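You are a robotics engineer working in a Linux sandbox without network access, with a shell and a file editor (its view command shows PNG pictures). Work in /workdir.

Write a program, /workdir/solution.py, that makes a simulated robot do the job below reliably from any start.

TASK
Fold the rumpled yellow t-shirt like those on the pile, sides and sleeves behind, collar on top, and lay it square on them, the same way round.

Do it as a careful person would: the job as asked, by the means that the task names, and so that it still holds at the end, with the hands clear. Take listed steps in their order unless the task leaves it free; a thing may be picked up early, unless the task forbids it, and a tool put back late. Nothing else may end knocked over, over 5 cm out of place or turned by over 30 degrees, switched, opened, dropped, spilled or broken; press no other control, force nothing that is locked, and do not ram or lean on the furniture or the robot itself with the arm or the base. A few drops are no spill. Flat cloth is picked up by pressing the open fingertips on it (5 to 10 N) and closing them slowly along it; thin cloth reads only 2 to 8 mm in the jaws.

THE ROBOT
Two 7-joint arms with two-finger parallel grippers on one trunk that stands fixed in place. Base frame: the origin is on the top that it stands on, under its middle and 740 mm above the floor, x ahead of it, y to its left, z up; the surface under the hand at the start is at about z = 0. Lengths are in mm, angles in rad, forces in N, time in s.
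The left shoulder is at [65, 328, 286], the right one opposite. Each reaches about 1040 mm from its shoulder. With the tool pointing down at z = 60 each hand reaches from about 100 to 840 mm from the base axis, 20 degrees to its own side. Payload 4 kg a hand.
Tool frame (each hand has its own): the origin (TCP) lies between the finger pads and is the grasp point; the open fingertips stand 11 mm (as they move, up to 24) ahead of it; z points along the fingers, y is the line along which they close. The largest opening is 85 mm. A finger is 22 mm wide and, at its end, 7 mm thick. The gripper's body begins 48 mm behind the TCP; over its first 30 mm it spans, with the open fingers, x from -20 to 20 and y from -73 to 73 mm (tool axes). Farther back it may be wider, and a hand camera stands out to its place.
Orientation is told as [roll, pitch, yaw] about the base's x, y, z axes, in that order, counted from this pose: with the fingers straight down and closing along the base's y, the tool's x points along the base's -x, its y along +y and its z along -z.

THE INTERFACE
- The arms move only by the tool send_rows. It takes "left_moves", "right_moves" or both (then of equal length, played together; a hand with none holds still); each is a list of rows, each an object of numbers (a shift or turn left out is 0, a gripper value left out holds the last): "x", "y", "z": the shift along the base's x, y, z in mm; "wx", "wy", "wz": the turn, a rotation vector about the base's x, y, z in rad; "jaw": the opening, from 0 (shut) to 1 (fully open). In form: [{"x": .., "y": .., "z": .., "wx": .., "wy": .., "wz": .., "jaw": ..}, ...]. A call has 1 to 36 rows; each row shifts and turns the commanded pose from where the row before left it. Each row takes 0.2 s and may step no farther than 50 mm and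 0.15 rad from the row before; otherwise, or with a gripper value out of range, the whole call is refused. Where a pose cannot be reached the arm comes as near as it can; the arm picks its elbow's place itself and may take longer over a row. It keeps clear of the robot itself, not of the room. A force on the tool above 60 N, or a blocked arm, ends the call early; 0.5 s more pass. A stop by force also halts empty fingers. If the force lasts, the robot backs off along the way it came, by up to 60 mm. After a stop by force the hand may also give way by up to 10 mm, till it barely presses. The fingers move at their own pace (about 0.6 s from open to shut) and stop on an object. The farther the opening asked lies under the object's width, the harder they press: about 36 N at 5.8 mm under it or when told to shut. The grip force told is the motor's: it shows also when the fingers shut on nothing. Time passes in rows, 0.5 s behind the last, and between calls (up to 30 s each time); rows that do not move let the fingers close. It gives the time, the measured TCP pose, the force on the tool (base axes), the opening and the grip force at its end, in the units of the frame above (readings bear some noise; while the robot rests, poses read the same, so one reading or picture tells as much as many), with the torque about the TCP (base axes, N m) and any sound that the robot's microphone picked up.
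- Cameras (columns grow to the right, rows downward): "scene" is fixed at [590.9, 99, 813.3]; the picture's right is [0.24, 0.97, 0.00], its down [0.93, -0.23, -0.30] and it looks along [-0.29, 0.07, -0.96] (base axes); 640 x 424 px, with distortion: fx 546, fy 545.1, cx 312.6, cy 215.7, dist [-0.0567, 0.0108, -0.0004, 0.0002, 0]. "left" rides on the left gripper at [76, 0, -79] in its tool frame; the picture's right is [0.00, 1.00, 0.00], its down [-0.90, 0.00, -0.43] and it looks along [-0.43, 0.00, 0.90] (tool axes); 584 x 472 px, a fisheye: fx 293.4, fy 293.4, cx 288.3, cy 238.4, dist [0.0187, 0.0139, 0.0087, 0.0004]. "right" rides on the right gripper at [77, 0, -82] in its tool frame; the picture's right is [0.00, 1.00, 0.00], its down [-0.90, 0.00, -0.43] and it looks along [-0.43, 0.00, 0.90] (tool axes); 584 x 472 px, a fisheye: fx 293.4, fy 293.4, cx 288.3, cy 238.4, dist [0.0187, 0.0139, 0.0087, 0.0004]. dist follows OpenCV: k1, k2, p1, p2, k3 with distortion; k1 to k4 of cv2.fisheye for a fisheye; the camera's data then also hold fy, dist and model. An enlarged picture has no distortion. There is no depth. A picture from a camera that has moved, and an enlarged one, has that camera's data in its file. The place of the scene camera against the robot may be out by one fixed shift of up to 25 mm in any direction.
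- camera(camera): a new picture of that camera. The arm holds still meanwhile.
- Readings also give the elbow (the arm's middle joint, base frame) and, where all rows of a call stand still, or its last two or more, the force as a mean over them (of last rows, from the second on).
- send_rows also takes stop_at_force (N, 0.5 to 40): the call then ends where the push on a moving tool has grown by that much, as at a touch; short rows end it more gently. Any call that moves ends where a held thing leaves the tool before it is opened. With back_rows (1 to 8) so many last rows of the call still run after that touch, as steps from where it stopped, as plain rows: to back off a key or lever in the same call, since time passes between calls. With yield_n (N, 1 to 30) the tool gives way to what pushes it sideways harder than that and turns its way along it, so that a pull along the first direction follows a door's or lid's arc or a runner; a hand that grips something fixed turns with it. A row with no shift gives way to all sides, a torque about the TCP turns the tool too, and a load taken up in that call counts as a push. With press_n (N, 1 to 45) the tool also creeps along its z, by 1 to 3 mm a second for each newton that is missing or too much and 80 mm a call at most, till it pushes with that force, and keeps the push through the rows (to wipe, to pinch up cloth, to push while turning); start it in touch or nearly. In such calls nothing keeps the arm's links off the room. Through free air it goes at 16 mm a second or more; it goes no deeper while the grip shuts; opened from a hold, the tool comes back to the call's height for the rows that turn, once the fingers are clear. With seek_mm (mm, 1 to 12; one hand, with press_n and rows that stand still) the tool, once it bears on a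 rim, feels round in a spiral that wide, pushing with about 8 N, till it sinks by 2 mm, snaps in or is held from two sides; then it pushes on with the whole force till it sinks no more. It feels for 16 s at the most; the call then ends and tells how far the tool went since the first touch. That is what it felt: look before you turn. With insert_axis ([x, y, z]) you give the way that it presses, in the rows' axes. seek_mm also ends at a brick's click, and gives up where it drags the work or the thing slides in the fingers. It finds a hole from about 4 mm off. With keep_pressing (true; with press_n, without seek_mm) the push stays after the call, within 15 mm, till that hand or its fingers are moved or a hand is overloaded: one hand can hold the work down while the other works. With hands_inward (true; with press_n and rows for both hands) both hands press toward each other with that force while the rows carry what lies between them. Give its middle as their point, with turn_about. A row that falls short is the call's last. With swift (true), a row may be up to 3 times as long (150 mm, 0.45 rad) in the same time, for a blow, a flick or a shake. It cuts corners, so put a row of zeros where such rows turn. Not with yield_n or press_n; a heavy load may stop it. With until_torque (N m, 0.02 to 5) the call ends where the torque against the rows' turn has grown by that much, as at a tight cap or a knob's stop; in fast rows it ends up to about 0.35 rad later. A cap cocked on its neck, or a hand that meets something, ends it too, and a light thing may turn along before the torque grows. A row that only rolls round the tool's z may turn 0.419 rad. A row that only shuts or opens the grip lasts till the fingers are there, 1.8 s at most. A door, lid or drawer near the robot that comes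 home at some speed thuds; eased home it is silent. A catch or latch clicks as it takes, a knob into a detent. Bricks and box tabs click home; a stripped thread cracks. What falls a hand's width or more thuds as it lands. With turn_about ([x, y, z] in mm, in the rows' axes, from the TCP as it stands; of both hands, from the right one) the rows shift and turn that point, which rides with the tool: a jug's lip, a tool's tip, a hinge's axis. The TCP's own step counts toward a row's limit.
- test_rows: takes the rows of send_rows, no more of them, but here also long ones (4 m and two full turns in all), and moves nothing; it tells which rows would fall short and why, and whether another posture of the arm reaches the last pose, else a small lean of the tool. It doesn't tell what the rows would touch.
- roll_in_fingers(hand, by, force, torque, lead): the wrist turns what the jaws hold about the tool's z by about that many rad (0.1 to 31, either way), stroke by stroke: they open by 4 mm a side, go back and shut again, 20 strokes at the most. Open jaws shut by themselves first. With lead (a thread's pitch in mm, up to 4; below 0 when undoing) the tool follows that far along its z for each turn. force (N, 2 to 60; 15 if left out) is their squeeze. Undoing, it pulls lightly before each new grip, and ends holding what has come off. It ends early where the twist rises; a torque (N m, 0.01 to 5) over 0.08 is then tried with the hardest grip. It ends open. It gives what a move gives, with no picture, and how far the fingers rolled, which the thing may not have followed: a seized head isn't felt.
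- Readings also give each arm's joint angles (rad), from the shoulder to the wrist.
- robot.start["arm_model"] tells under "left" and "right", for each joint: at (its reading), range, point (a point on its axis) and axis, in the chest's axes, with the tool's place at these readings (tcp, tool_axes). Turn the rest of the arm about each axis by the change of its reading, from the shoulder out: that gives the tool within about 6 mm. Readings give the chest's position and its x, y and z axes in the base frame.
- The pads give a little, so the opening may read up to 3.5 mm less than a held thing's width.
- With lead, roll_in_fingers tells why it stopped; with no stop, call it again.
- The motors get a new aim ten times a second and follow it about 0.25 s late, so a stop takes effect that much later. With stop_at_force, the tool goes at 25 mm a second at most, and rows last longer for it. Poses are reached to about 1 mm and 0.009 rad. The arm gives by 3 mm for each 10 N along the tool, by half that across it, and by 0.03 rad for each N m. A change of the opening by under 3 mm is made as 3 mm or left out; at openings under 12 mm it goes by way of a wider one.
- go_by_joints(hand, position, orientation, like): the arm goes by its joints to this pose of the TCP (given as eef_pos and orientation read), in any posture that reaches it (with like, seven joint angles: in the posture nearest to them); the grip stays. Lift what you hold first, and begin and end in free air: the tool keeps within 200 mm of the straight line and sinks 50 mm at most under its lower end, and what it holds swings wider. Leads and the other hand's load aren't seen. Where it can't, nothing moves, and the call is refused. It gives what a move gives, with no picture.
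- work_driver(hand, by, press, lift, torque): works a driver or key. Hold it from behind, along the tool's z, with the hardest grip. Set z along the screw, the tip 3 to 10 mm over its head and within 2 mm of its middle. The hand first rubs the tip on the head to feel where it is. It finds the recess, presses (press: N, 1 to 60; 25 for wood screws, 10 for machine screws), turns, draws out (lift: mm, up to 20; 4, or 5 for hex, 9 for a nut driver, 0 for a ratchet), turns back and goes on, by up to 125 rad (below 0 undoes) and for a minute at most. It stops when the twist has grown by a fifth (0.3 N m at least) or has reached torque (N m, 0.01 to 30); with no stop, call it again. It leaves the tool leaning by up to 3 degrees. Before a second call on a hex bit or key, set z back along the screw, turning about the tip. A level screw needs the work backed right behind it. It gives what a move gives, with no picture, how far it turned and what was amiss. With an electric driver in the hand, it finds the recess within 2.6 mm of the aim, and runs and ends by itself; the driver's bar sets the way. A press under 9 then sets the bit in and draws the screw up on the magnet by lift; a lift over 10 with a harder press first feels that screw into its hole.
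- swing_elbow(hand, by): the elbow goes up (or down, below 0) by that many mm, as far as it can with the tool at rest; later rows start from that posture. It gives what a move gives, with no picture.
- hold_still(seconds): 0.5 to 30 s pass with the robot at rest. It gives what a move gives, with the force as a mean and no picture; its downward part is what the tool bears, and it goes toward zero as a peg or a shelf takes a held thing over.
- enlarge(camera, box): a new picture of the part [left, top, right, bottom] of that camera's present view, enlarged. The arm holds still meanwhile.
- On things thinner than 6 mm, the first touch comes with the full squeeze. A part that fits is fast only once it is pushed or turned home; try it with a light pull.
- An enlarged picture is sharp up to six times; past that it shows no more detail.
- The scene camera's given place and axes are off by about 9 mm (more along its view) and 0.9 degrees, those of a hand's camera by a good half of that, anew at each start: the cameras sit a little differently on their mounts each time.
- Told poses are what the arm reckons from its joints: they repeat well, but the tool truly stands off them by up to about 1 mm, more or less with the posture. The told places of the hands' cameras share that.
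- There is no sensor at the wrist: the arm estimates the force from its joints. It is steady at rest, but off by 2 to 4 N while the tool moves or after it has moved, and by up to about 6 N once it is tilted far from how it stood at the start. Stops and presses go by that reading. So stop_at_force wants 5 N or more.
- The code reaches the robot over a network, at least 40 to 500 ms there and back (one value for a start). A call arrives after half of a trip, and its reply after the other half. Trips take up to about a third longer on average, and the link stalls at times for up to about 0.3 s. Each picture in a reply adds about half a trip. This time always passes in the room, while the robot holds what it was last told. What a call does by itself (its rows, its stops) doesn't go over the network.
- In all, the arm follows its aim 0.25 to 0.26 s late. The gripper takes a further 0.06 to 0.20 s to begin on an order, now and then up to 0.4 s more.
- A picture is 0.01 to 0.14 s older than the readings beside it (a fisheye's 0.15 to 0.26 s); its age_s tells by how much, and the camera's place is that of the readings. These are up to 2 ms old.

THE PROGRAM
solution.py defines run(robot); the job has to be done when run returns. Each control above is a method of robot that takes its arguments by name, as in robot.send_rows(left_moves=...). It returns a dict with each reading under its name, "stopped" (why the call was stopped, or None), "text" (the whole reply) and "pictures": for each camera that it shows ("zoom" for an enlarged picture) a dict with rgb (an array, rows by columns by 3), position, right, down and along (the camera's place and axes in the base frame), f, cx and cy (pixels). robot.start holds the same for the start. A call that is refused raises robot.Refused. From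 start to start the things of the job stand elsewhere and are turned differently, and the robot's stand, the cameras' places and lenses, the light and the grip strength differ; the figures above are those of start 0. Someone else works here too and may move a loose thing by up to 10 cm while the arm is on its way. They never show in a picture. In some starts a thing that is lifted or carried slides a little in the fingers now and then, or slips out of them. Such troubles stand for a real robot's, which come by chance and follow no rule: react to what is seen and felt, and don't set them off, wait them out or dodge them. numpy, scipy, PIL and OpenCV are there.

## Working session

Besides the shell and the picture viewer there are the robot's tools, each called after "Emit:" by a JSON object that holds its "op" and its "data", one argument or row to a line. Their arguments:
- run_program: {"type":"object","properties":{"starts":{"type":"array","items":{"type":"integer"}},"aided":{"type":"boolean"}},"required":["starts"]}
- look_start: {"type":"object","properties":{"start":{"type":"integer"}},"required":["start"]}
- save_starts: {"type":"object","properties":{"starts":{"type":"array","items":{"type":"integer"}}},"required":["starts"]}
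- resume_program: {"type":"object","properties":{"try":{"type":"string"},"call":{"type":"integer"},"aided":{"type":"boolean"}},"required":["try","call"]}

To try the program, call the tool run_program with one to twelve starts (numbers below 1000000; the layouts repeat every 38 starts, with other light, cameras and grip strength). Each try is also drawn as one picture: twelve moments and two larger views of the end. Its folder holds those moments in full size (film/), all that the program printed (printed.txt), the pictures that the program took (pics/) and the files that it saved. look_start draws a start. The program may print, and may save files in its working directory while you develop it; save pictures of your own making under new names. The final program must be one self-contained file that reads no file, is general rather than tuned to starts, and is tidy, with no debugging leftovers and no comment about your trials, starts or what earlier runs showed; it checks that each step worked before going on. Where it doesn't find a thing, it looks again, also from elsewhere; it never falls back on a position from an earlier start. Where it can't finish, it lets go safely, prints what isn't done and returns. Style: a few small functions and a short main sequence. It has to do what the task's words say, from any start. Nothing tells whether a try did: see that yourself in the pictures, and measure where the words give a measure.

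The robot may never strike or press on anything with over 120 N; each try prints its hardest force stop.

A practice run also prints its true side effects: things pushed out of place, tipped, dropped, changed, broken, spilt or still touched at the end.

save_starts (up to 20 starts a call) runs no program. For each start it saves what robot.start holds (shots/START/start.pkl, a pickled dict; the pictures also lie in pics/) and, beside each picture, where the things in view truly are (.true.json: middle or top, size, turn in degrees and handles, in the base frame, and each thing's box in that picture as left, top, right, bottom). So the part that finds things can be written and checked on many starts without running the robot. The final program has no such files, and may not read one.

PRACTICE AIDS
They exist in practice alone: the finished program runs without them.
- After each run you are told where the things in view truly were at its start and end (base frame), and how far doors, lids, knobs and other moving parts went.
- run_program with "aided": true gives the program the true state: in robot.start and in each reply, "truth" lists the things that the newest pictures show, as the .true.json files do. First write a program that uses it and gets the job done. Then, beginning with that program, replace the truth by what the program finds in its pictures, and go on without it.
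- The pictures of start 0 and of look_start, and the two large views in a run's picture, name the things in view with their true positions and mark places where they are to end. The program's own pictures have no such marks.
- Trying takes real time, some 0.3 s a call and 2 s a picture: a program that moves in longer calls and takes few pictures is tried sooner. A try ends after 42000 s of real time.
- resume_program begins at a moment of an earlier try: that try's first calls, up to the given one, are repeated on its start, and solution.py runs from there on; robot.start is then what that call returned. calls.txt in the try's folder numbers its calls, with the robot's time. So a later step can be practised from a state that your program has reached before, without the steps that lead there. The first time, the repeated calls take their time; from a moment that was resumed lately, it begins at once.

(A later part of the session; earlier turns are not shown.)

View /workdir/tmp/v.png

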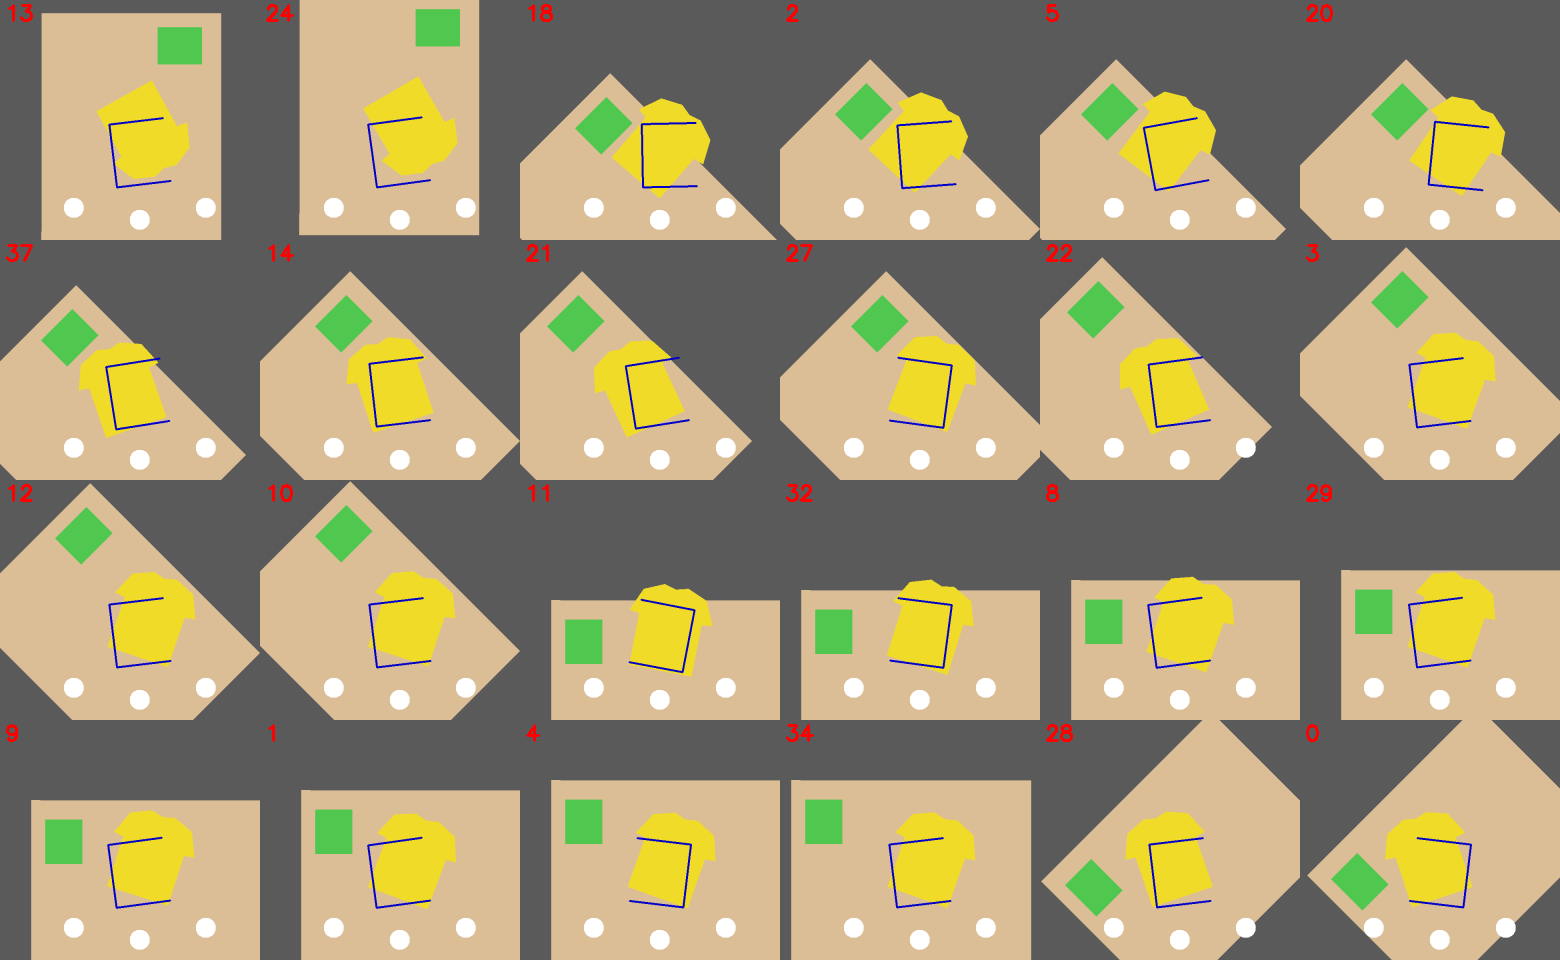

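```bash
cd /workdir/dev; wc -l *.py; cat p1_vision.py
```

```text
   26 e2.py
   38 e3.py
  143 e4.py
  160 e5.py
   42 e6.py
    4 ed.py
   74 lib0.py
   11 mk.py
   14 mont.py
   29 p0_debug.py
  122 p1_vision.py
  299 p2_motion.py
  160 p3_look.py
   98 p4_plan.py
  273 p5_steps.py
 1493 total
"""Fold the rumpled yellow t-shirt like those on the pile and lay it on them."""
from contextlib import suppress

import cv2
import numpy as np
from scipy import ndimage
from scipy.spatial.transform import Rotation

HANDS = ('left', 'right')
CELL, ORIGIN, SHAPE = 2.0, np.array([-260.0, -800.0]), (740, 800)
GRID = ORIGIN + CELL * np.moveaxis(np.indices(SHAPE), 0, -1)
UNSEEN, OTHER, WOOD, YELLOW, PILE = range(5)


def unit(v):
    return v / (np.linalg.norm(v, axis=-1, keepdims=True) + 1e-9)


def heading(v):
    return np.arctan2(v[..., 1], v[..., 0])


def toward(angle):
    return np.stack([np.cos(angle), np.sin(angle)], -1)


def left_of(v):
    return np.stack([-v[..., 1], v[..., 0]], -1)


def length(v):
    return np.linalg.norm(v, axis=-1)


def wrap(angle):
    return (angle + np.pi) % (2 * np.pi) - np.pi


def turned(v, angle):
    return v * np.cos(angle)[..., None] + left_of(v) * np.sin(angle)[..., None]


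def excess(amount, scale):
    """A cost that is 0 up to a limit and 1 where the limit is passed by scale."""
    return (np.maximum(amount, 0) / scale) ** 2


# ---------------------------------------------------------------- pictures

def project(pic, points):
    """Pixel places of points in the base frame; negative where a point can't be seen."""
    d = points - pic['position']
    x, y, z = d @ pic['right'], d @ pic['down'], d @ pic['along']
    off_axis = np.arctan2(np.hypot(x, y), z)
    scale = off_axis * np.polyval([*pic['dist'][::-1], 1], off_axis ** 2) / (np.hypot(x, y) + 1e-9)
    seen = off_axis < 1.3
    u, v = pic['f'] * x * scale + pic['cx'], pic['fy'] * y * scale + pic['cy']
    return np.where(seen, u, -99).astype('f4'), np.where(seen, v, -99).astype('f4')


def from_above(pic, image, z, blend=cv2.INTER_NEAREST):
    """An image that goes with the picture, as a map of the level plane at height z."""
    return cv2.remap(image, *project(pic, np.dstack([GRID, np.full(SHAPE, z)])), blend)


def hsv_of(pic):
    return cv2.split(cv2.cvtColor(cv2.GaussianBlur(pic['rgb'].astype('f4') / 255, (0, 0), 0.7), cv2.COLOR_RGB2HSV))


def label(pic):
    """Sort the pixels by colour. Colours count from the table's, which takes out a colour cast."""
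    hue, sat, val = hsv_of(pic)
    tint, level = hue + 25 * sat, sat + 0.6 * val
    woody = (hue > 15) & (tint < 52) & (sat > 0.2) & (sat < 0.56) & (level > 0.7)
    if woody.sum() < 500:
        return np.full(hue.shape, UNSEEN, 'u1')
    wood_hue, wood_sat, wood_val, wood_tint, wood_level = (np.median(a[woody]) for a in (hue, sat, val, tint, level))
    labels = np.full(hue.shape, OTHER, 'u1')
    labels[(abs(tint - wood_tint) < 11) & (level > wood_level - 0.19) & (sat < wood_sat + 0.2)] = WOOD
    labels[(hue > 85) & (hue < 250) & (sat > np.interp(val, [0.6, 0.9], [0.2, 0.12])) & (val > 0.2)] = PILE
    vivid = sat > np.interp(val, [0.15, 0.6, 0.85, 0.96], [0.55, 0.33, 0.22, 0.08])
    pale = (val > 1.03 * wood_val) & (hue > wood_hue + 12) & (hue < 100) & (sat > 0.05) & (sat < 0.3) & (hue + 200 * sat < 125)
    labels[(tint > wood_tint + 9.5) & (hue > wood_hue + 4) & (hue < 72) & vivid | pale | (val > 0.97) & (sat < 0.12)] = YELLOW
    rows, columns = np.indices(hue.shape)
    labels[(rows > pic['cy'] + 0.17 * pic['f']) | (np.hypot(rows - pic['cy'], columns - pic['cx']) > pic['f'])] = UNSEEN
    return labels


def blob(mask):
    """The largest patch of a map, with its holes filled."""
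    mask = cv2.morphologyEx(mask.astype('u1'), cv2.MORPH_OPEN, np.ones((3, 3), 'u1'))
    count, parts, stats, _ = cv2.connectedComponentsWithStats(mask)
    if count < 2:
        return mask > 0
    return ndimage.binary_fill_holes(parts == 1 + np.argmax(stats[1:, cv2.CC_STAT_AREA]))


def area(mask):
    return mask.sum() * CELL ** 2


def outline(mask):
    """The rim of a patch as points 2 mm apart, counter-clockwise."""
    rim = max(cv2.findContours(mask.astype('u1'), cv2.RETR_EXTERNAL, cv2.CHAIN_APPROX_NONE)[0], key=len)
    rim = ndimage.gaussian_filter1d(ORIGIN + CELL * rim[:, 0, ::-1], 1.0, axis=0, mode='wrap')
    if np.sum(left_of(rim) * np.roll(rim, -1, 0)) < 0:
        rim = rim[::-1]
    rim = np.vstack([rim, rim[:1]])
    run = np.r_[0, np.cumsum(length(np.diff(rim, axis=0)))]
    at = np.arange(0, run[-1], 2.0)
    return np.column_stack([np.interp(at, run, rim[:, i]) for i in (0, 1)])


def bends(rim, span=12):
    """For each point of a rim, how far it turns there (convex above 0) and the outward direction."""
    before, after = unit(rim - np.roll(rim, span, 0)), unit(np.roll(rim, -span, 0) - rim)
    return wrap(heading(after) - heading(before)), -left_of(unit(before + after))


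def corners(rim, least=0.6):
    turn, _ = bends(rim)
    return np.flatnonzero((turn == ndimage.maximum_filter1d(turn, 21, mode='wrap')) & (turn > least))
```

```bash
cd /workdir/dev; cat p0_debug.py p2_motion.py p3_look.py
```

```text
import time as _time  #D
_T0 = _time.time(); _N = [0]; CFG = {}  #D
def log(*a):  #D
    with open('log.txt', 'a') as f: print(*[np.round(x, 2).tolist() if isinstance(x, (np.ndarray, float)) else x for x in a], file=f)  #D
def show(name, pic, mask=None, marks=(), z=4):  #D
    im = from_above(pic, pic['rgb'], z, cv2.INTER_LINEAR)[..., ::-1].copy()  #D
    if mask is not None: cv2.drawContours(im, cv2.findContours(mask.astype('u1'), cv2.RETR_EXTERNAL, cv2.CHAIN_APPROX_NONE)[0], -1, (255, 0, 0), 1)  #D
    for m in marks: cv2.circle(im, tuple(int(v) for v in ((np.array(m)[:2] - ORIGIN) / CELL)[::-1]), 3, (0, 0, 255), -1)  #D
    c = np.argwhere(mask).mean(0).astype(int) if mask is not None and mask.any() else np.array([330, 400])  #D
    im = np.pad(im, ((160, 160), (160, 160), (0, 0)))[c[0]:c[0] + 320, c[1]:c[1] + 320][::-1, ::-1]  #D
    _N[0] += 1; cv2.imwrite(f'd{_N[0]:02d}_{name}.png', im)  #D
def truth(tag, r):  #D
    for t in r.get('truth', []):  #D
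        log('   TRUE', tag, *[f'{k}={v}' for k, v in t.items() if k not in ('box', 'tilt')])  #D
def show_bench(b, pics):  #D
    im = np.zeros((*SHAPE, 3), 'u1')  #D
    for p in pics[::-1]:  #D
        ok = from_above(p, p['labels'], 0) > 0; im[ok] = from_above(p, p['rgb'], 0, cv2.INTER_LINEAR)[ok][..., ::-1]  #D
    im[abs(b.room_map) < 3] = (0, 0, 255); im[abs(b.pile.distance(GRID)) < 2] = (255, 0, 255)  #D
    h = np.array([[0, 158], [262, 158], [270, 205], [385, 160], [428, 60], [412, 0.]]); h = turned(np.vstack([h, (h * [1, -1])[::-1]]), b.site[2]) + b.site[:2]  #D
    cv2.polylines(im, [((h - ORIGIN) / CELL)[:, ::-1].astype('i4')], True, (255, 0, 0), 2)  #D
    _N[0] += 1; cv2.imwrite(f'd{_N[0]:02d}_bench.png', im[60:700, 80:720][::-1, ::-1])  #D
def end_pictures(arms, pile):  #D
    pic = arms.picture('left'); u, v = project(pic, np.r_[pile.middle, pile.top][None]); r = pic['f'] * 170 / length(pic['position'] - np.r_[pile.middle, 50])  #D
    box = [int(max(0, u[0] - r)), int(max(0, v[0] - r)), int(min(583, u[0] + r)), int(min(471, v[0] + r))]  #D
    cv2.imwrite('z_end.png', arms.robot.enlarge(camera='left', box=box)['pictures']['zoom']['rgb'][..., ::-1])  #D
VARIANTS = [{}]  #D
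def configure(robot):  #D
    CFG.update(VARIANTS[variant(robot) % len(VARIANTS)]); log('cfg', CFG)  #D


# ---------------------------------------------------------------- the arms

TIP = 24
LEAST_SPAN = 262


class Trouble(Exception):
    """A step went wrong; the shirt has to be looked at afresh."""


def pose(xy, z, yaw=0.0, lean=(0.0, 0.0), jaw=0.0):
    """An aim for a hand's fingertips, or an array of them. lean is the fingers' level direction, as long as their tilt."""
    xy, lean = np.asarray(xy, float), np.asarray(lean, float)
    return np.stack(np.broadcast_arrays(xy[..., 0], xy[..., 1], z, yaw, lean[..., 0], lean[..., 1], jaw), -1)


def turn_of(aim):
    tilt = np.stack([aim[..., 5], -aim[..., 4], 0 * aim[..., 3]], -1)
    return Rotation.from_rotvec(tilt) * Rotation.from_rotvec(aim[..., 3:4] * [0, 0, 1])


def raised(level, angle):
    """The direction that rises by an angle from a level one."""
    return np.concatenate([unit(level) * np.cos(angle)[..., None], np.sin(angle)[..., None]], -1)


def pointing(aim):
    return raised(aim[..., 4:6], length(aim[..., 4:6]) - np.pi / 2)


def between(a, b, shares):
    return a[..., None, :] + (b - a)[..., None, :] * np.array(shares)[:, None]


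class Arm:
    """The build of one arm: what it reaches and where its links then are, with the elbow up."""

    def __init__(self, start, hand):
        model = start['arm_model'][hand]
        joints = np.array(model['point'])
        self.shoulder = np.r_[joints[0, :2], joints[1, 2]] + start['chest position']
        self.foot = self.shoulder[:2]
        self.upper, self.fore, self.hand = length(np.diff([*joints[1::2], model['tcp']], axis=0)) + [0, 0, TIP]

    def elbow_and_wrist(self, aims):
        wrist = aims[..., :3] - self.hand * pointing(aims)
        out = wrist - self.shoulder
        span = length(out)
        kink = np.arccos(np.clip((span ** 2 + self.upper ** 2 - self.fore ** 2) / (2 * span * self.upper), -1, 1))
        return self.shoulder + self.upper * raised(out[..., :2], np.arcsin(out[..., 2] / span) + kink), wrist

    def shortfall(self, aims):
        """By about how many mm each aim lies beyond what shoulder, elbow and wrist allow."""
        elbow, wrist = self.elbow_and_wrist(aims)
        span = length(wrist - self.shoulder)
        bend = np.arccos(np.clip(np.sum(unit(wrist - elbow) * pointing(aims), -1), -1, 1))
        return np.maximum.reduce([span - (self.upper + self.fore - 17), LEAST_SPAN - span, 300 * (bend - 1.8)])

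    def within_reach(self, aims):
        """The aims, each leant from or toward the shoulder as little as reaching it takes."""
        flat = aims.reshape(-1, 7).copy()
        cramped = length(self.elbow_and_wrist(flat)[1] - self.shoulder) < LEAST_SPAN
        step = pose([0, 0], 0, lean=unit(flat[:, :2] - self.foot) * np.where(cramped, -0.015, 0.025)[:, None])
        short = self.shortfall(flat)
        leaning = np.flatnonzero(short > 0)
        while len(leaning):
            less = self.shortfall(flat[leaning] + step[leaning])
            gain = less < short[leaning] - 0.3
            leaning, less = leaning[gain], less[gain]
            flat[leaning] += step[leaning]
            short[leaning] = less
            leaning = leaning[less > 0]
        return flat.reshape(aims.shape)

    def free_yaw(self, aims):
        """The yaw at which the last joint stands in the middle of its range."""
        return heading(self.elbow_and_wrist(aims)[1][..., :2] - self.foot) + np.pi

    def spine(self, aims):
        """Points along the arm, from the fingers back."""
        elbow, wrist = self.elbow_and_wrist(aims)
        return np.concatenate([between(aims[..., :3], wrist, [0.2, 0.5, 0.75, 1]),
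                               between(wrist, elbow, [0.25, 0.5, 0.75, 1]),
                               between(elbow, self.shoulder, [0.25, 0.5, 0.75])], -2)


class Arms:
    """Both arms: their readings, moves through lists of aims, and their cameras."""

    def __init__(self, robot):
        self.robot, self.now = robot, robot.start
        self.arm = {h: Arm(robot.start, h) for h in HANDS}
        self.posts = np.array([robot.start['chest position'][:2], *(a.foot for a in self.arm.values())])
        self.yaw, self.jaw = dict.fromkeys(HANDS, np.pi), dict.fromkeys(HANDS, 1.0)
        self.camera_error = {h: np.zeros(3) for h in HANDS}
        self.pile = None

    def turn(self, hand):
        return Rotation.from_euler('xyz', self.now[hand + '_orientation'])

    def at(self, hand, shift=(0, 0, 0), z=None, jaw=None):
        """The hand's present pose as an aim, with the given changes."""
        fingers = self.turn(hand).apply([0, 0, -1])
        place = self.now[hand + '_eef_pos'] + TIP * fingers + shift
        aim = pose(place[:2], place[2] if z is None else z, 0, unit(fingers[:2]) * np.arccos(min(-fingers[2], 1)),
                   self.jaw[hand] if jaw is None else jaw)
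        aim[3] = self.yaw[hand] + wrap((turn_of(aim).inv() * self.turn(hand)).as_rotvec()[2] - self.yaw[hand])
        return aim

    def holds(self, hand):
        return self.now[hand + '_gripper_width'] > 1.0

    def rows(self, legs, step):
        """Rows that take the hands through the legs, each a dict with an aim for every hand that moves."""
        last = {h: self.at(h) for h in legs[0]}
        sent, rows = dict(last), {h: [] for h in last}
        for leg in legs:
            fine = np.array([[sent[h], *self.arm[h].within_reach(np.linspace(last[h], leg[h], 41)[1:])] for h in leg])
            change = np.diff(fine, axis=1)
            effort = np.maximum(length(change[..., :3]) / step, (abs(change[..., 3]) + length(change[..., 4:6])) / 0.145)
            done = np.r_[0, np.cumsum(effort.max(0) + 1e-6)]
            marks = np.linspace(0, done[-1], int(done[-1]) + 2)
            for h, path in zip(leg, fine):
                path = np.column_stack([np.interp(marks, done, column) for column in path.T])
                steps = np.hstack([np.diff(path[:, :3] - TIP * pointing(path), axis=0),
                                   (turn_of(path[1:]) * turn_of(path[:-1]).inv()).as_rotvec()])
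                rows[h] += [dict(zip(('x', 'y', 'z', 'wx', 'wy', 'wz', 'jaw'), map(float, [*s, leg[h][6]]))) for s in steps]
                sent[h], last[h] = path[-1], leg[h]
        return rows

    def move(self, *legs, step=46, **options):
        """Go through the legs; tells whether the hands got to the end."""
        rows = self.rows(legs, step)
        for h, aim in legs[-1].items():
            self.jaw[h] = aim[6]
        for first in range(0, len(rows[next(iter(rows))]), 36):
            self.now = self.robot.send_rows(**{h + '_moves': r[first:first + 36] for h, r in rows.items()}, **options)
            self.note(len(rows[next(iter(rows))][first:first + 36]))  #D
            for h in rows:
                self.yaw[h] = self.arm[h].free_yaw(self.at(h))
            if self.now['stopped'] or 'out of reach' in self.now['text']:
                return False
        return True

    def note(self, n=0):  #D
        import inspect; r = self.now  #D
        extra = [l[:230] for l in r['text'].split('\n') if not l.startswith(('left_', 'right_', 'chest', 'time', 'left joints', 'right joints'))]  #D
        log(f"  {inspect.stack()[2].function}[{n}] t={r['time']} r={_time.time() - _T0:.0f}", *[f"{h[0]}:{np.round(r[h + '_eef_pos']).astype(int).tolist()} F{np.round(r[h + '_wrist_force']).astype(int).tolist()} w{r[h + '_gripper_width']} q{r[h + '_joint angles'][2]:.1f},{r[h + '_joint angles'][6]:.1f}" for h in HANDS], *extra)  #D

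    def rest_aim(self, hand):
        return pose(self.arm[hand].foot * [1, 1.15] + [330, 0], 376, np.pi, jaw=1)

    def travel(self, aims):
        """Take the hands to their aims, or to rest; they draw apart on the way, to turn clear of each other."""
        aims = {h: aims.get(h, self.rest_aim(h)) for h in HANDS}
        apart = np.array([0.4, 0.4, 0.4, 0, 0.4, 0.4, 0])
        legs = [{h: aim + apart * (self.rest_aim(h) - aim) for h, aim in end.items()}
                for end in ({h: self.at(h) for h in HANDS}, aims)]
        return self.move(*legs, aims, aims, aims) or self.move(aims, aims, aims)

    def unwind(self):
        """Bring both arms into a posture with the elbow up and the last joint free to turn either way."""
        for hand in HANDS:
            with suppress(self.robot.Refused):
                self.now = self.robot.go_by_joints(hand=hand, position=(self.rest_aim(hand)[:3] + [0, 0, TIP]).tolist(),
                                                   orientation=[0, 0, np.pi], like=[0, 0.3, 0, 1.4, 0, 1.4, 0])
            self.yaw[hand] = np.pi

    def straighten(self):
        """Unwind the arms where an elbow has drifted to the side."""
        if max(abs(self.now[h + '_joint angles'][2]) for h in HANDS) > CFG.get('drift', 0.5):
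            self.travel({})
            self.unwind()

    def picture(self, hand):
        """A labelled picture from the hand's camera, with the robot's own links blanked out."""
        reply = self.robot.camera(camera=hand)
        self.seen = reply  #D
        pic = dict(reply['pictures'][hand])
        pic['position'] = pic['position'] - self.turn(hand).apply(self.camera_error[hand])
        pic['labels'] = label(pic)
        links = [[[*self.posts[0], 0], [*self.posts[0], 600]]]
        for h, arm in self.arm.items():
            joints = [[*arm.foot, 0], arm.shoulder, self.now[h + '_elbow'], arm.elbow_and_wrist(self.at(h))[1]]
            links += zip(joints, joints[1:] + [self.at(h)[:3]] * (h != hand))
        points = np.vstack([np.linspace(a, b, 12) for a, b in links])
        for u, v, far in zip(*project(pic, points), length(points - pic['position'])):
            if u != -99:
                cv2.circle(pic['labels'], (int(u), int(v)), int(pic['f'] * 62 / far), UNSEEN, -1)
        return pic


# ---------------------------------------------------------------- choosing how to move

TWISTS = np.array([0, 0.4, -0.4, 0.8, -0.8])
PINCH_HEIGHT = 5


def best_yaws(arm, path, other):
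    """Of the yaws that make much the same grip, the best for the wrist's range, a level pinch and the other hand."""
    off = path[..., 3] - arm.free_yaw(path)
    twists = np.tile(TWISTS, 2)
    middle = (off.max(-1) + off.min(-1))[..., None] / 2
    shifts = wrap(middle + twists + np.repeat([0, np.pi], len(TWISTS))) - middle
    yaws = path[..., None, :, 3] + shifts[..., None]
    roll = abs(off[..., None, :] + shifts[..., None]).max(-1)
    cost = excess(roll - 2.6, 0.15) + excess(roll - 1.2, 1.5) + excess(abs(twists), 0.5)
    cost += excess(abs(np.sum(left_of(toward(yaws[..., 0])) * path[..., :1, 4:6], -1)) - 0.04, 0.08)
    if other is not None:
        gap = (other - path)[..., None, :, :2]
        camera = yaws + np.pi - heading(gap)
        cost += excess(100 * np.cos(camera) + 50 * abs(np.sin(camera)) - length(gap) / 2, 8).max(-1)
    return np.take_along_axis(shifts, cost.argmin(-1)[..., None], -1), cost.min(-1)


def fitted(arms, wishes):
    """The hands' paths as the arms can follow them, and how awkward that is; under about 3 is easy."""
    paths = {h: arms.arm[h].within_reach(wish) for h, wish in wishes.items()}
    spines = {h: arms.arm[h].spine(path) for h, path in paths.items()}
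    cost = 0
    for hand, path in paths.items():
        shift, yaw_cost = best_yaws(arms.arm[hand], path, next((p for h, p in paths.items() if h != hand), None))
        path[..., 3] += shift
        forced = length(path[..., 4:6] - wishes[hand][..., 4:6])
        cost += yaw_cost + excess(forced[..., 0], 0.25) + excess(forced[..., -1], 0.6) + excess(forced.max(-1), 1.0)
        cost += excess(arms.arm[hand].shortfall(path).max(-1), 4) + excess(70 - path[..., 0].min(-1), 20)
        to_posts = length(spines[hand][..., None, :2] - arms.posts)
        cost += excess(125 - to_posts[..., 0].min((-1, -2)), 15) + excess(140 - to_posts[..., :3, 1:].min((-1, -2, -3)), 15)
        if arms.pile:
            way = between(path[..., :-1, :3], path[..., 1:, :3], [0, 0.5, 1])
            cost += excess(np.minimum(50 - arms.pile.distance(way[..., :2]), arms.pile.top + 3 - way[..., 2]).max((-1, -2)), 4)
    if len(paths) == 2:
        gaps = length(spines['left'][..., :, None, :] - spines['right'][..., None, :, :]).min(-1)
        apart = length(paths['left'][..., :2] - paths['right'][..., :2])[..., None]
        for wanted, scale in ((175, 14), (260, 90)):
            cost += excess((np.clip(apart - 5, 130, wanted) - gaps).max((-1, -2)), scale)
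    return paths, cost


def ways(arms, track):
    """Both ways to share a track's grips out among the hands. A track holds aims by station and by grip."""
    return [fitted(arms, {h: track[..., i, :] for i, h in enumerate(hands[:track.shape[-2]])})
            for hands in (HANDS, HANDS[::-1])]


def awkward(arms, track):
    return np.minimum(*(cost for _, cost in ways(arms, track)))


def easiest(arms, track):
    return min(ways(arms, track), key=lambda way: way[1])[0]


def placed(track, place):
    """A track given in a frame of its own, in the base frame. A place is x, y and a heading, or an array of them."""
    place = place[..., None, None, :]
    return pose(turned(track[..., :2], place[..., 2]) + place[..., :2], track[..., 2], track[..., 3] + place[..., 2],
                turned(track[..., 4:6], place[..., 2]))


def ahead(place, distance, turn=0.0):
    """The place that lies that far along a place's x, turned by an angle."""
    return np.concatenate([place[..., :2] + toward(place[..., 2]) * distance, place[..., 2:] + turn], -1)


def folding(grips, ends, outs, land, stations=7):
    """A track that takes each grip, pinched along its outward direction, over in an arch to its end."""
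    way = ends - grips
    t = np.linspace(0, 1, stations)[:, None]
    z = PINCH_HEIGHT + (land - PINCH_HEIGHT) * t + 0.375 * length(way) * np.sin(np.pi * t)
    return pose(grips + way * (1 - np.cos(np.pi * t[..., None])) / 2, z, heading(outs) + np.pi / 2,
                -CFG.get('fold_lean', 0.4) * t[..., None] * unit(way))


def carrying(grips, outs, start, end, lay):
    """A track that lifts cloth by grips fixed in a frame, takes the frame from start to end and lays the cloth down
    behind it. lay tells for the last stations how far short of the end they are, their height and their backward lean."""
    start, end = np.broadcast_arrays(start, end)
    end = np.concatenate([end[..., :2], start[..., 2:] + wrap(end[..., 2:] - start[..., 2:])], -1)
    back, z, lean = np.transpose(lay)
    z, lean = np.r_[PINCH_HEIGHT, [z[0] + 15] * 3, z], np.r_[np.array([0, 0, 1 / 3, 2 / 3]) * lean[0], lean]
    places = np.stack([ahead(end, -distance) for distance in back], -2)
    places = np.concatenate([between(start, places[..., 0, :], [0, 0, 1 / 3, 2 / 3]), places], -2)
    held = pose(grips, z[:, None], heading(outs) + np.pi / 2, lean[:, None, None] * [-1, 0])
    return placed(held[:, None], places)[..., 0, :, :]


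def shirt_lay(hang, run, lean):
    """The stations that lay down cloth of a hanging length while the hands go on by run."""
    return [[run + 30, hang + 6, 0], [run - 10, hang - 39, 0.2 * lean], [run / 2, hang - run / 2 - 9, 0.6 * lean],
            [30, hang - run + 21, lean], [0, 8, lean]]


def packet_lay(hang, floor):
    lean, bow, drag = CFG.get('lean', 0.6), CFG.get('bow', 35), CFG.get('drag', 2)
    return [[hang + drag + 22, floor + hang + 30, lean], [hang + drag, floor + hang - 2, lean],
            [0.6 * hang, floor + 0.6 * hang + bow, lean], [28, floor + 20 + bow, lean], [0, floor + 16, lean]]


# ---------------------------------------------------------------- looking

LOOK_HEIGHT = 450
SURVEY = np.array([[400.0, 0], [700, 0], [480, 330], [480, -330]])


def look(arms, spot):
    """A picture from each hand, with both pointing at the table beside a spot."""
    spot = np.maximum(spot * max(1, 400 / length(spot)), [250, -330])
    forward = unit(sum(unit(spot - arm.foot) for arm in arms.arm.values()))
    tilt = np.arange(0, 0.9, 0.02)
    views = {}
    for hand, side in zip(HANDS, (130, -130)):
        target = spot + side * left_of(forward)
        out = unit(target - arms.arm[hand].foot)
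        aims = pose(target - LOOK_HEIGHT * np.sin(tilt)[:, None] * out, LOOK_HEIGHT * np.cos(tilt),
                    np.pi + heading(forward), tilt[:, None] * out, 1)
        views[hand] = aims[np.argmin(arms.arm[hand].shortfall(aims))]
    arms.straighten()
    arms.travel(views)
    return [arms.picture(h) for h in HANDS]


def patch(pics, kind, z):
    """Where some picture shows that kind of thing at height z, and none shows the bare table."""
    maps = np.array([from_above(p, p['labels'], z) for p in pics])
    wholes = np.array([blob(m == kind) for m in maps])
    return blob(wholes.any(0) & ~np.any((maps == WOOD) & ~wholes, 0))


def find(arms, kind, spot, z):
    """Pictures from above the shirt or the pile and its patch; it is sought at the spot, then all over the table."""
    for spot in [spot, *SURVEY]:
        for _ in range(3):
            pics = look(arms, spot)
            mask = patch(pics, kind, z)
            if area(mask) < 4000:
                break
            if length(GRID[mask].mean(0) - spot) < 70:
                return pics, mask
            spot = GRID[mask].mean(0)
    raise Trouble('the shirt is not to be seen' if kind == YELLOW else 'the pile is not to be seen')


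def calibrate(arms, hand, spot):
    """Find how the hand's camera sits off its told place: it looks down from one point, turned both ways."""
    foot = arms.arm[hand].foot
    eye = foot + unit(spot - foot) * np.clip(length(spot - foot), 330, 470)
    row, column = ((eye - ORIGIN) / CELL).astype(int)
    seen, turns = [], []
    for yaw in heading(eye - foot) + np.pi + np.array([-1.5, 1.5]):
        arms.travel({hand: pose(eye + 76 * toward(yaw), 396, yaw, jaw=1)})
        pic = arms.picture(hand)
        view = np.log(from_above(pic, pic['rgb'], 0, cv2.INTER_LINEAR)[row - 80:row + 80, column - 80:column + 80] + 10.0)
        seen.append((view - cv2.GaussianBlur(view, (0, 0), 8)).astype('f4'))
        turns.append(arms.turn(hand).as_matrix()[:2, :2])
    match = cv2.matchTemplate(seen[0], seen[1][20:-20, 20:-20], cv2.TM_CCOEFF_NORMED)
    shift = CELL * (np.array(np.unravel_index(match.argmax(), match.shape)) - 20)
    log('calib', hand, np.linalg.solve(turns[0] - turns[1], shift), float(match.max()))  #D
    if match.max() > 0.4:
        arms.camera_error[hand][:2] += np.linalg.solve(turns[0] - turns[1], shift)


def table_room(pics, posts):
    """A map of how far each point lies inside the table's edge."""
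    maps = np.array([from_above(p, p['labels'], 0) for p in pics])
    top = np.sum(maps >= WOOD, 0) > np.sum(maps == OTHER, 0)
    top = blob(cv2.morphologyEx(top.astype('u1'), cv2.MORPH_OPEN, np.ones((15, 15), 'u1')))
    cells = np.vstack([np.argwhere(top), (posts - [60, 0] - ORIGIN) / CELL])
    top = cv2.fillConvexPoly(np.zeros(SHAPE, 'u1'), cv2.convexHull(cells[:, ::-1].astype('i4')), 1)
    return CELL * (ndimage.distance_transform_edt(top) - ndimage.distance_transform_edt(1 - top))


class Pile:
    """The top shirt of the pile: its middle, size and height, and the direction in which its collar lies."""

    def __init__(self, pics):
        tops = []
        for pic in pics:
            hue, cloth = hsv_of(pic)[0], pic['labels'] == PILE
            tops.append((cloth & (abs(hue - np.median(hue[cloth])) < 35) if cloth.any() else cloth).astype('u1'))
        heights = np.arange(20.0, 110, 4)
        pairs = [[from_above(p, t, z) > 0 for p, t in zip(pics, tops)] for z in heights]
        best = np.argmax([(a & b).sum() / max((a | b).sum(), 1) for a, b in pairs])
        points = GRID[blob(pairs[best][0] & pairs[best][1])]
        if len(points) * CELL ** 2 < 15000:
            raise Trouble('the pile is not clearly to be seen')
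        middle, size, angle = cv2.minAreaRect(points.astype('f4'))
        axis = toward(np.radians(angle) + np.pi / 2 * (size[1] > size[0]))
        self.middle, self.width, self.long = np.array(middle), min(size) + 3 * CELL, max(size) + 4 * CELL
        along = (points - self.middle) @ axis
        self.up = axis * np.sign(np.sum(along < along.min() + 20) - np.sum(along > along.max() - 20))
        self.top = heights[best] + 8
        log('pile', self.middle, self.width, self.long, self.top, np.degrees(heading(self.up)))  #D

    def distance(self, points):
        d = points - self.middle
        return np.maximum(abs(d @ self.up) - self.long / 2, abs(d @ left_of(self.up)) - self.width / 2)


class Shirt:
    """The shirt as last seen, in a frame at the middle of its hem: x toward the collar, y across."""

    def __init__(self, arms):
        self.arms, self.place = arms, np.zeros(3)
        self.see(SURVEY[0])

    def see(self, spot=None, z=4):
        self.pics, self.mask = find(self.arms, YELLOW, self.middle if spot is None else spot, z)
        self.middle, self.outline = GRID[self.mask].mean(0), outline(self.mask)
        name = __import__('inspect').stack()[1].function.strip('_'); show(name, self.pics[0], self.mask, z=z); truth(name, {'truth': [t for t in self.arms.seen.get('truth', []) if 'yellow' in t['name']]})  #D

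    @property
    def rim(self):
        return turned(self.outline - self.place[:2], -self.place[2])

    def point(self, local):
        return self.place[:2] + turned(np.asarray(local, float), self.place[2])

    def edges(self, level):
        """The right and the left edge at that distance from the hem."""
        cut = self.rim[abs(self.rim[:, 0] - level) < 4, 1]
        return np.array([cut.min(), cut.max()]) if len(cut) else np.zeros(2)

    def ends(self, across):
        """How far along the cloth begins and ends at that distance from its middle line."""
        cut = self.rim[abs(self.rim[:, 1] - across) < 8, 0]
        return np.array([cut.min(), cut.max()]) if len(cut) else np.zeros(2)

    def find_hem(self, least, room, depth=140):
        """Set the frame at the squarest end that is that wide and on the table; tells how well it fills a rectangle."""
        points, best = GRID[self.mask], 0
        for up in toward(np.radians(np.arange(0, 360, 1.5))):
            along, across = self.outline @ up, self.outline @ left_of(up)
            end = across[along < along.min() + depth]
            origin = up * along.min() + left_of(up) * (end.min() + end.max()) / 2
            fill = np.sum(points @ up < along.min() + depth) * CELL ** 2 / (depth * np.ptp(end))
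            if np.ptp(end) > least and room(origin) > 10 and fill > best:
                best, self.place = fill, np.r_[origin, heading(up)]
        log('hem', best, self.place * [1, 1, 57.3], self.edges(100), self.rim[:, 0].max())  #D
        return best

    def align(self, levels, middles):
        """Set the frame's x on a line through the given middles, and its origin on the hem."""
        slope, offset = np.polyfit(levels, middles, 1)
        self.place = np.r_[self.point([0, offset]), self.place[2] + np.arctan(slope)]
        self.place = ahead(self.place, self.rim[abs(self.rim[:, 1]) < 60, 0].min())

    def shows_print(self, z=4):
        """Whether the dark print on the chest, which marks the front, is to be seen."""
        local = turned(GRID - self.place[:2], -self.place[2])
        inside = ndimage.binary_erosion(ndimage.binary_closing(self.mask, iterations=12), iterations=2)
        inside &= (abs(local[..., 1]) < 70) & (abs(local[..., 0] - 270) < 90)
        pic = max(self.pics, key=lambda p: np.sum(from_above(p, p['labels'], z)[inside] == YELLOW))
        green = from_above(pic, pic['rgb'][..., 1].astype('f4'), z, cv2.INTER_LINEAR)
        dark = inside & (from_above(pic, pic['labels'], z) != YELLOW) & (green < 0.8 * np.median(green[self.mask]))
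        log('print', float(area(dark)))  #D
        return area(dark) > 120
```

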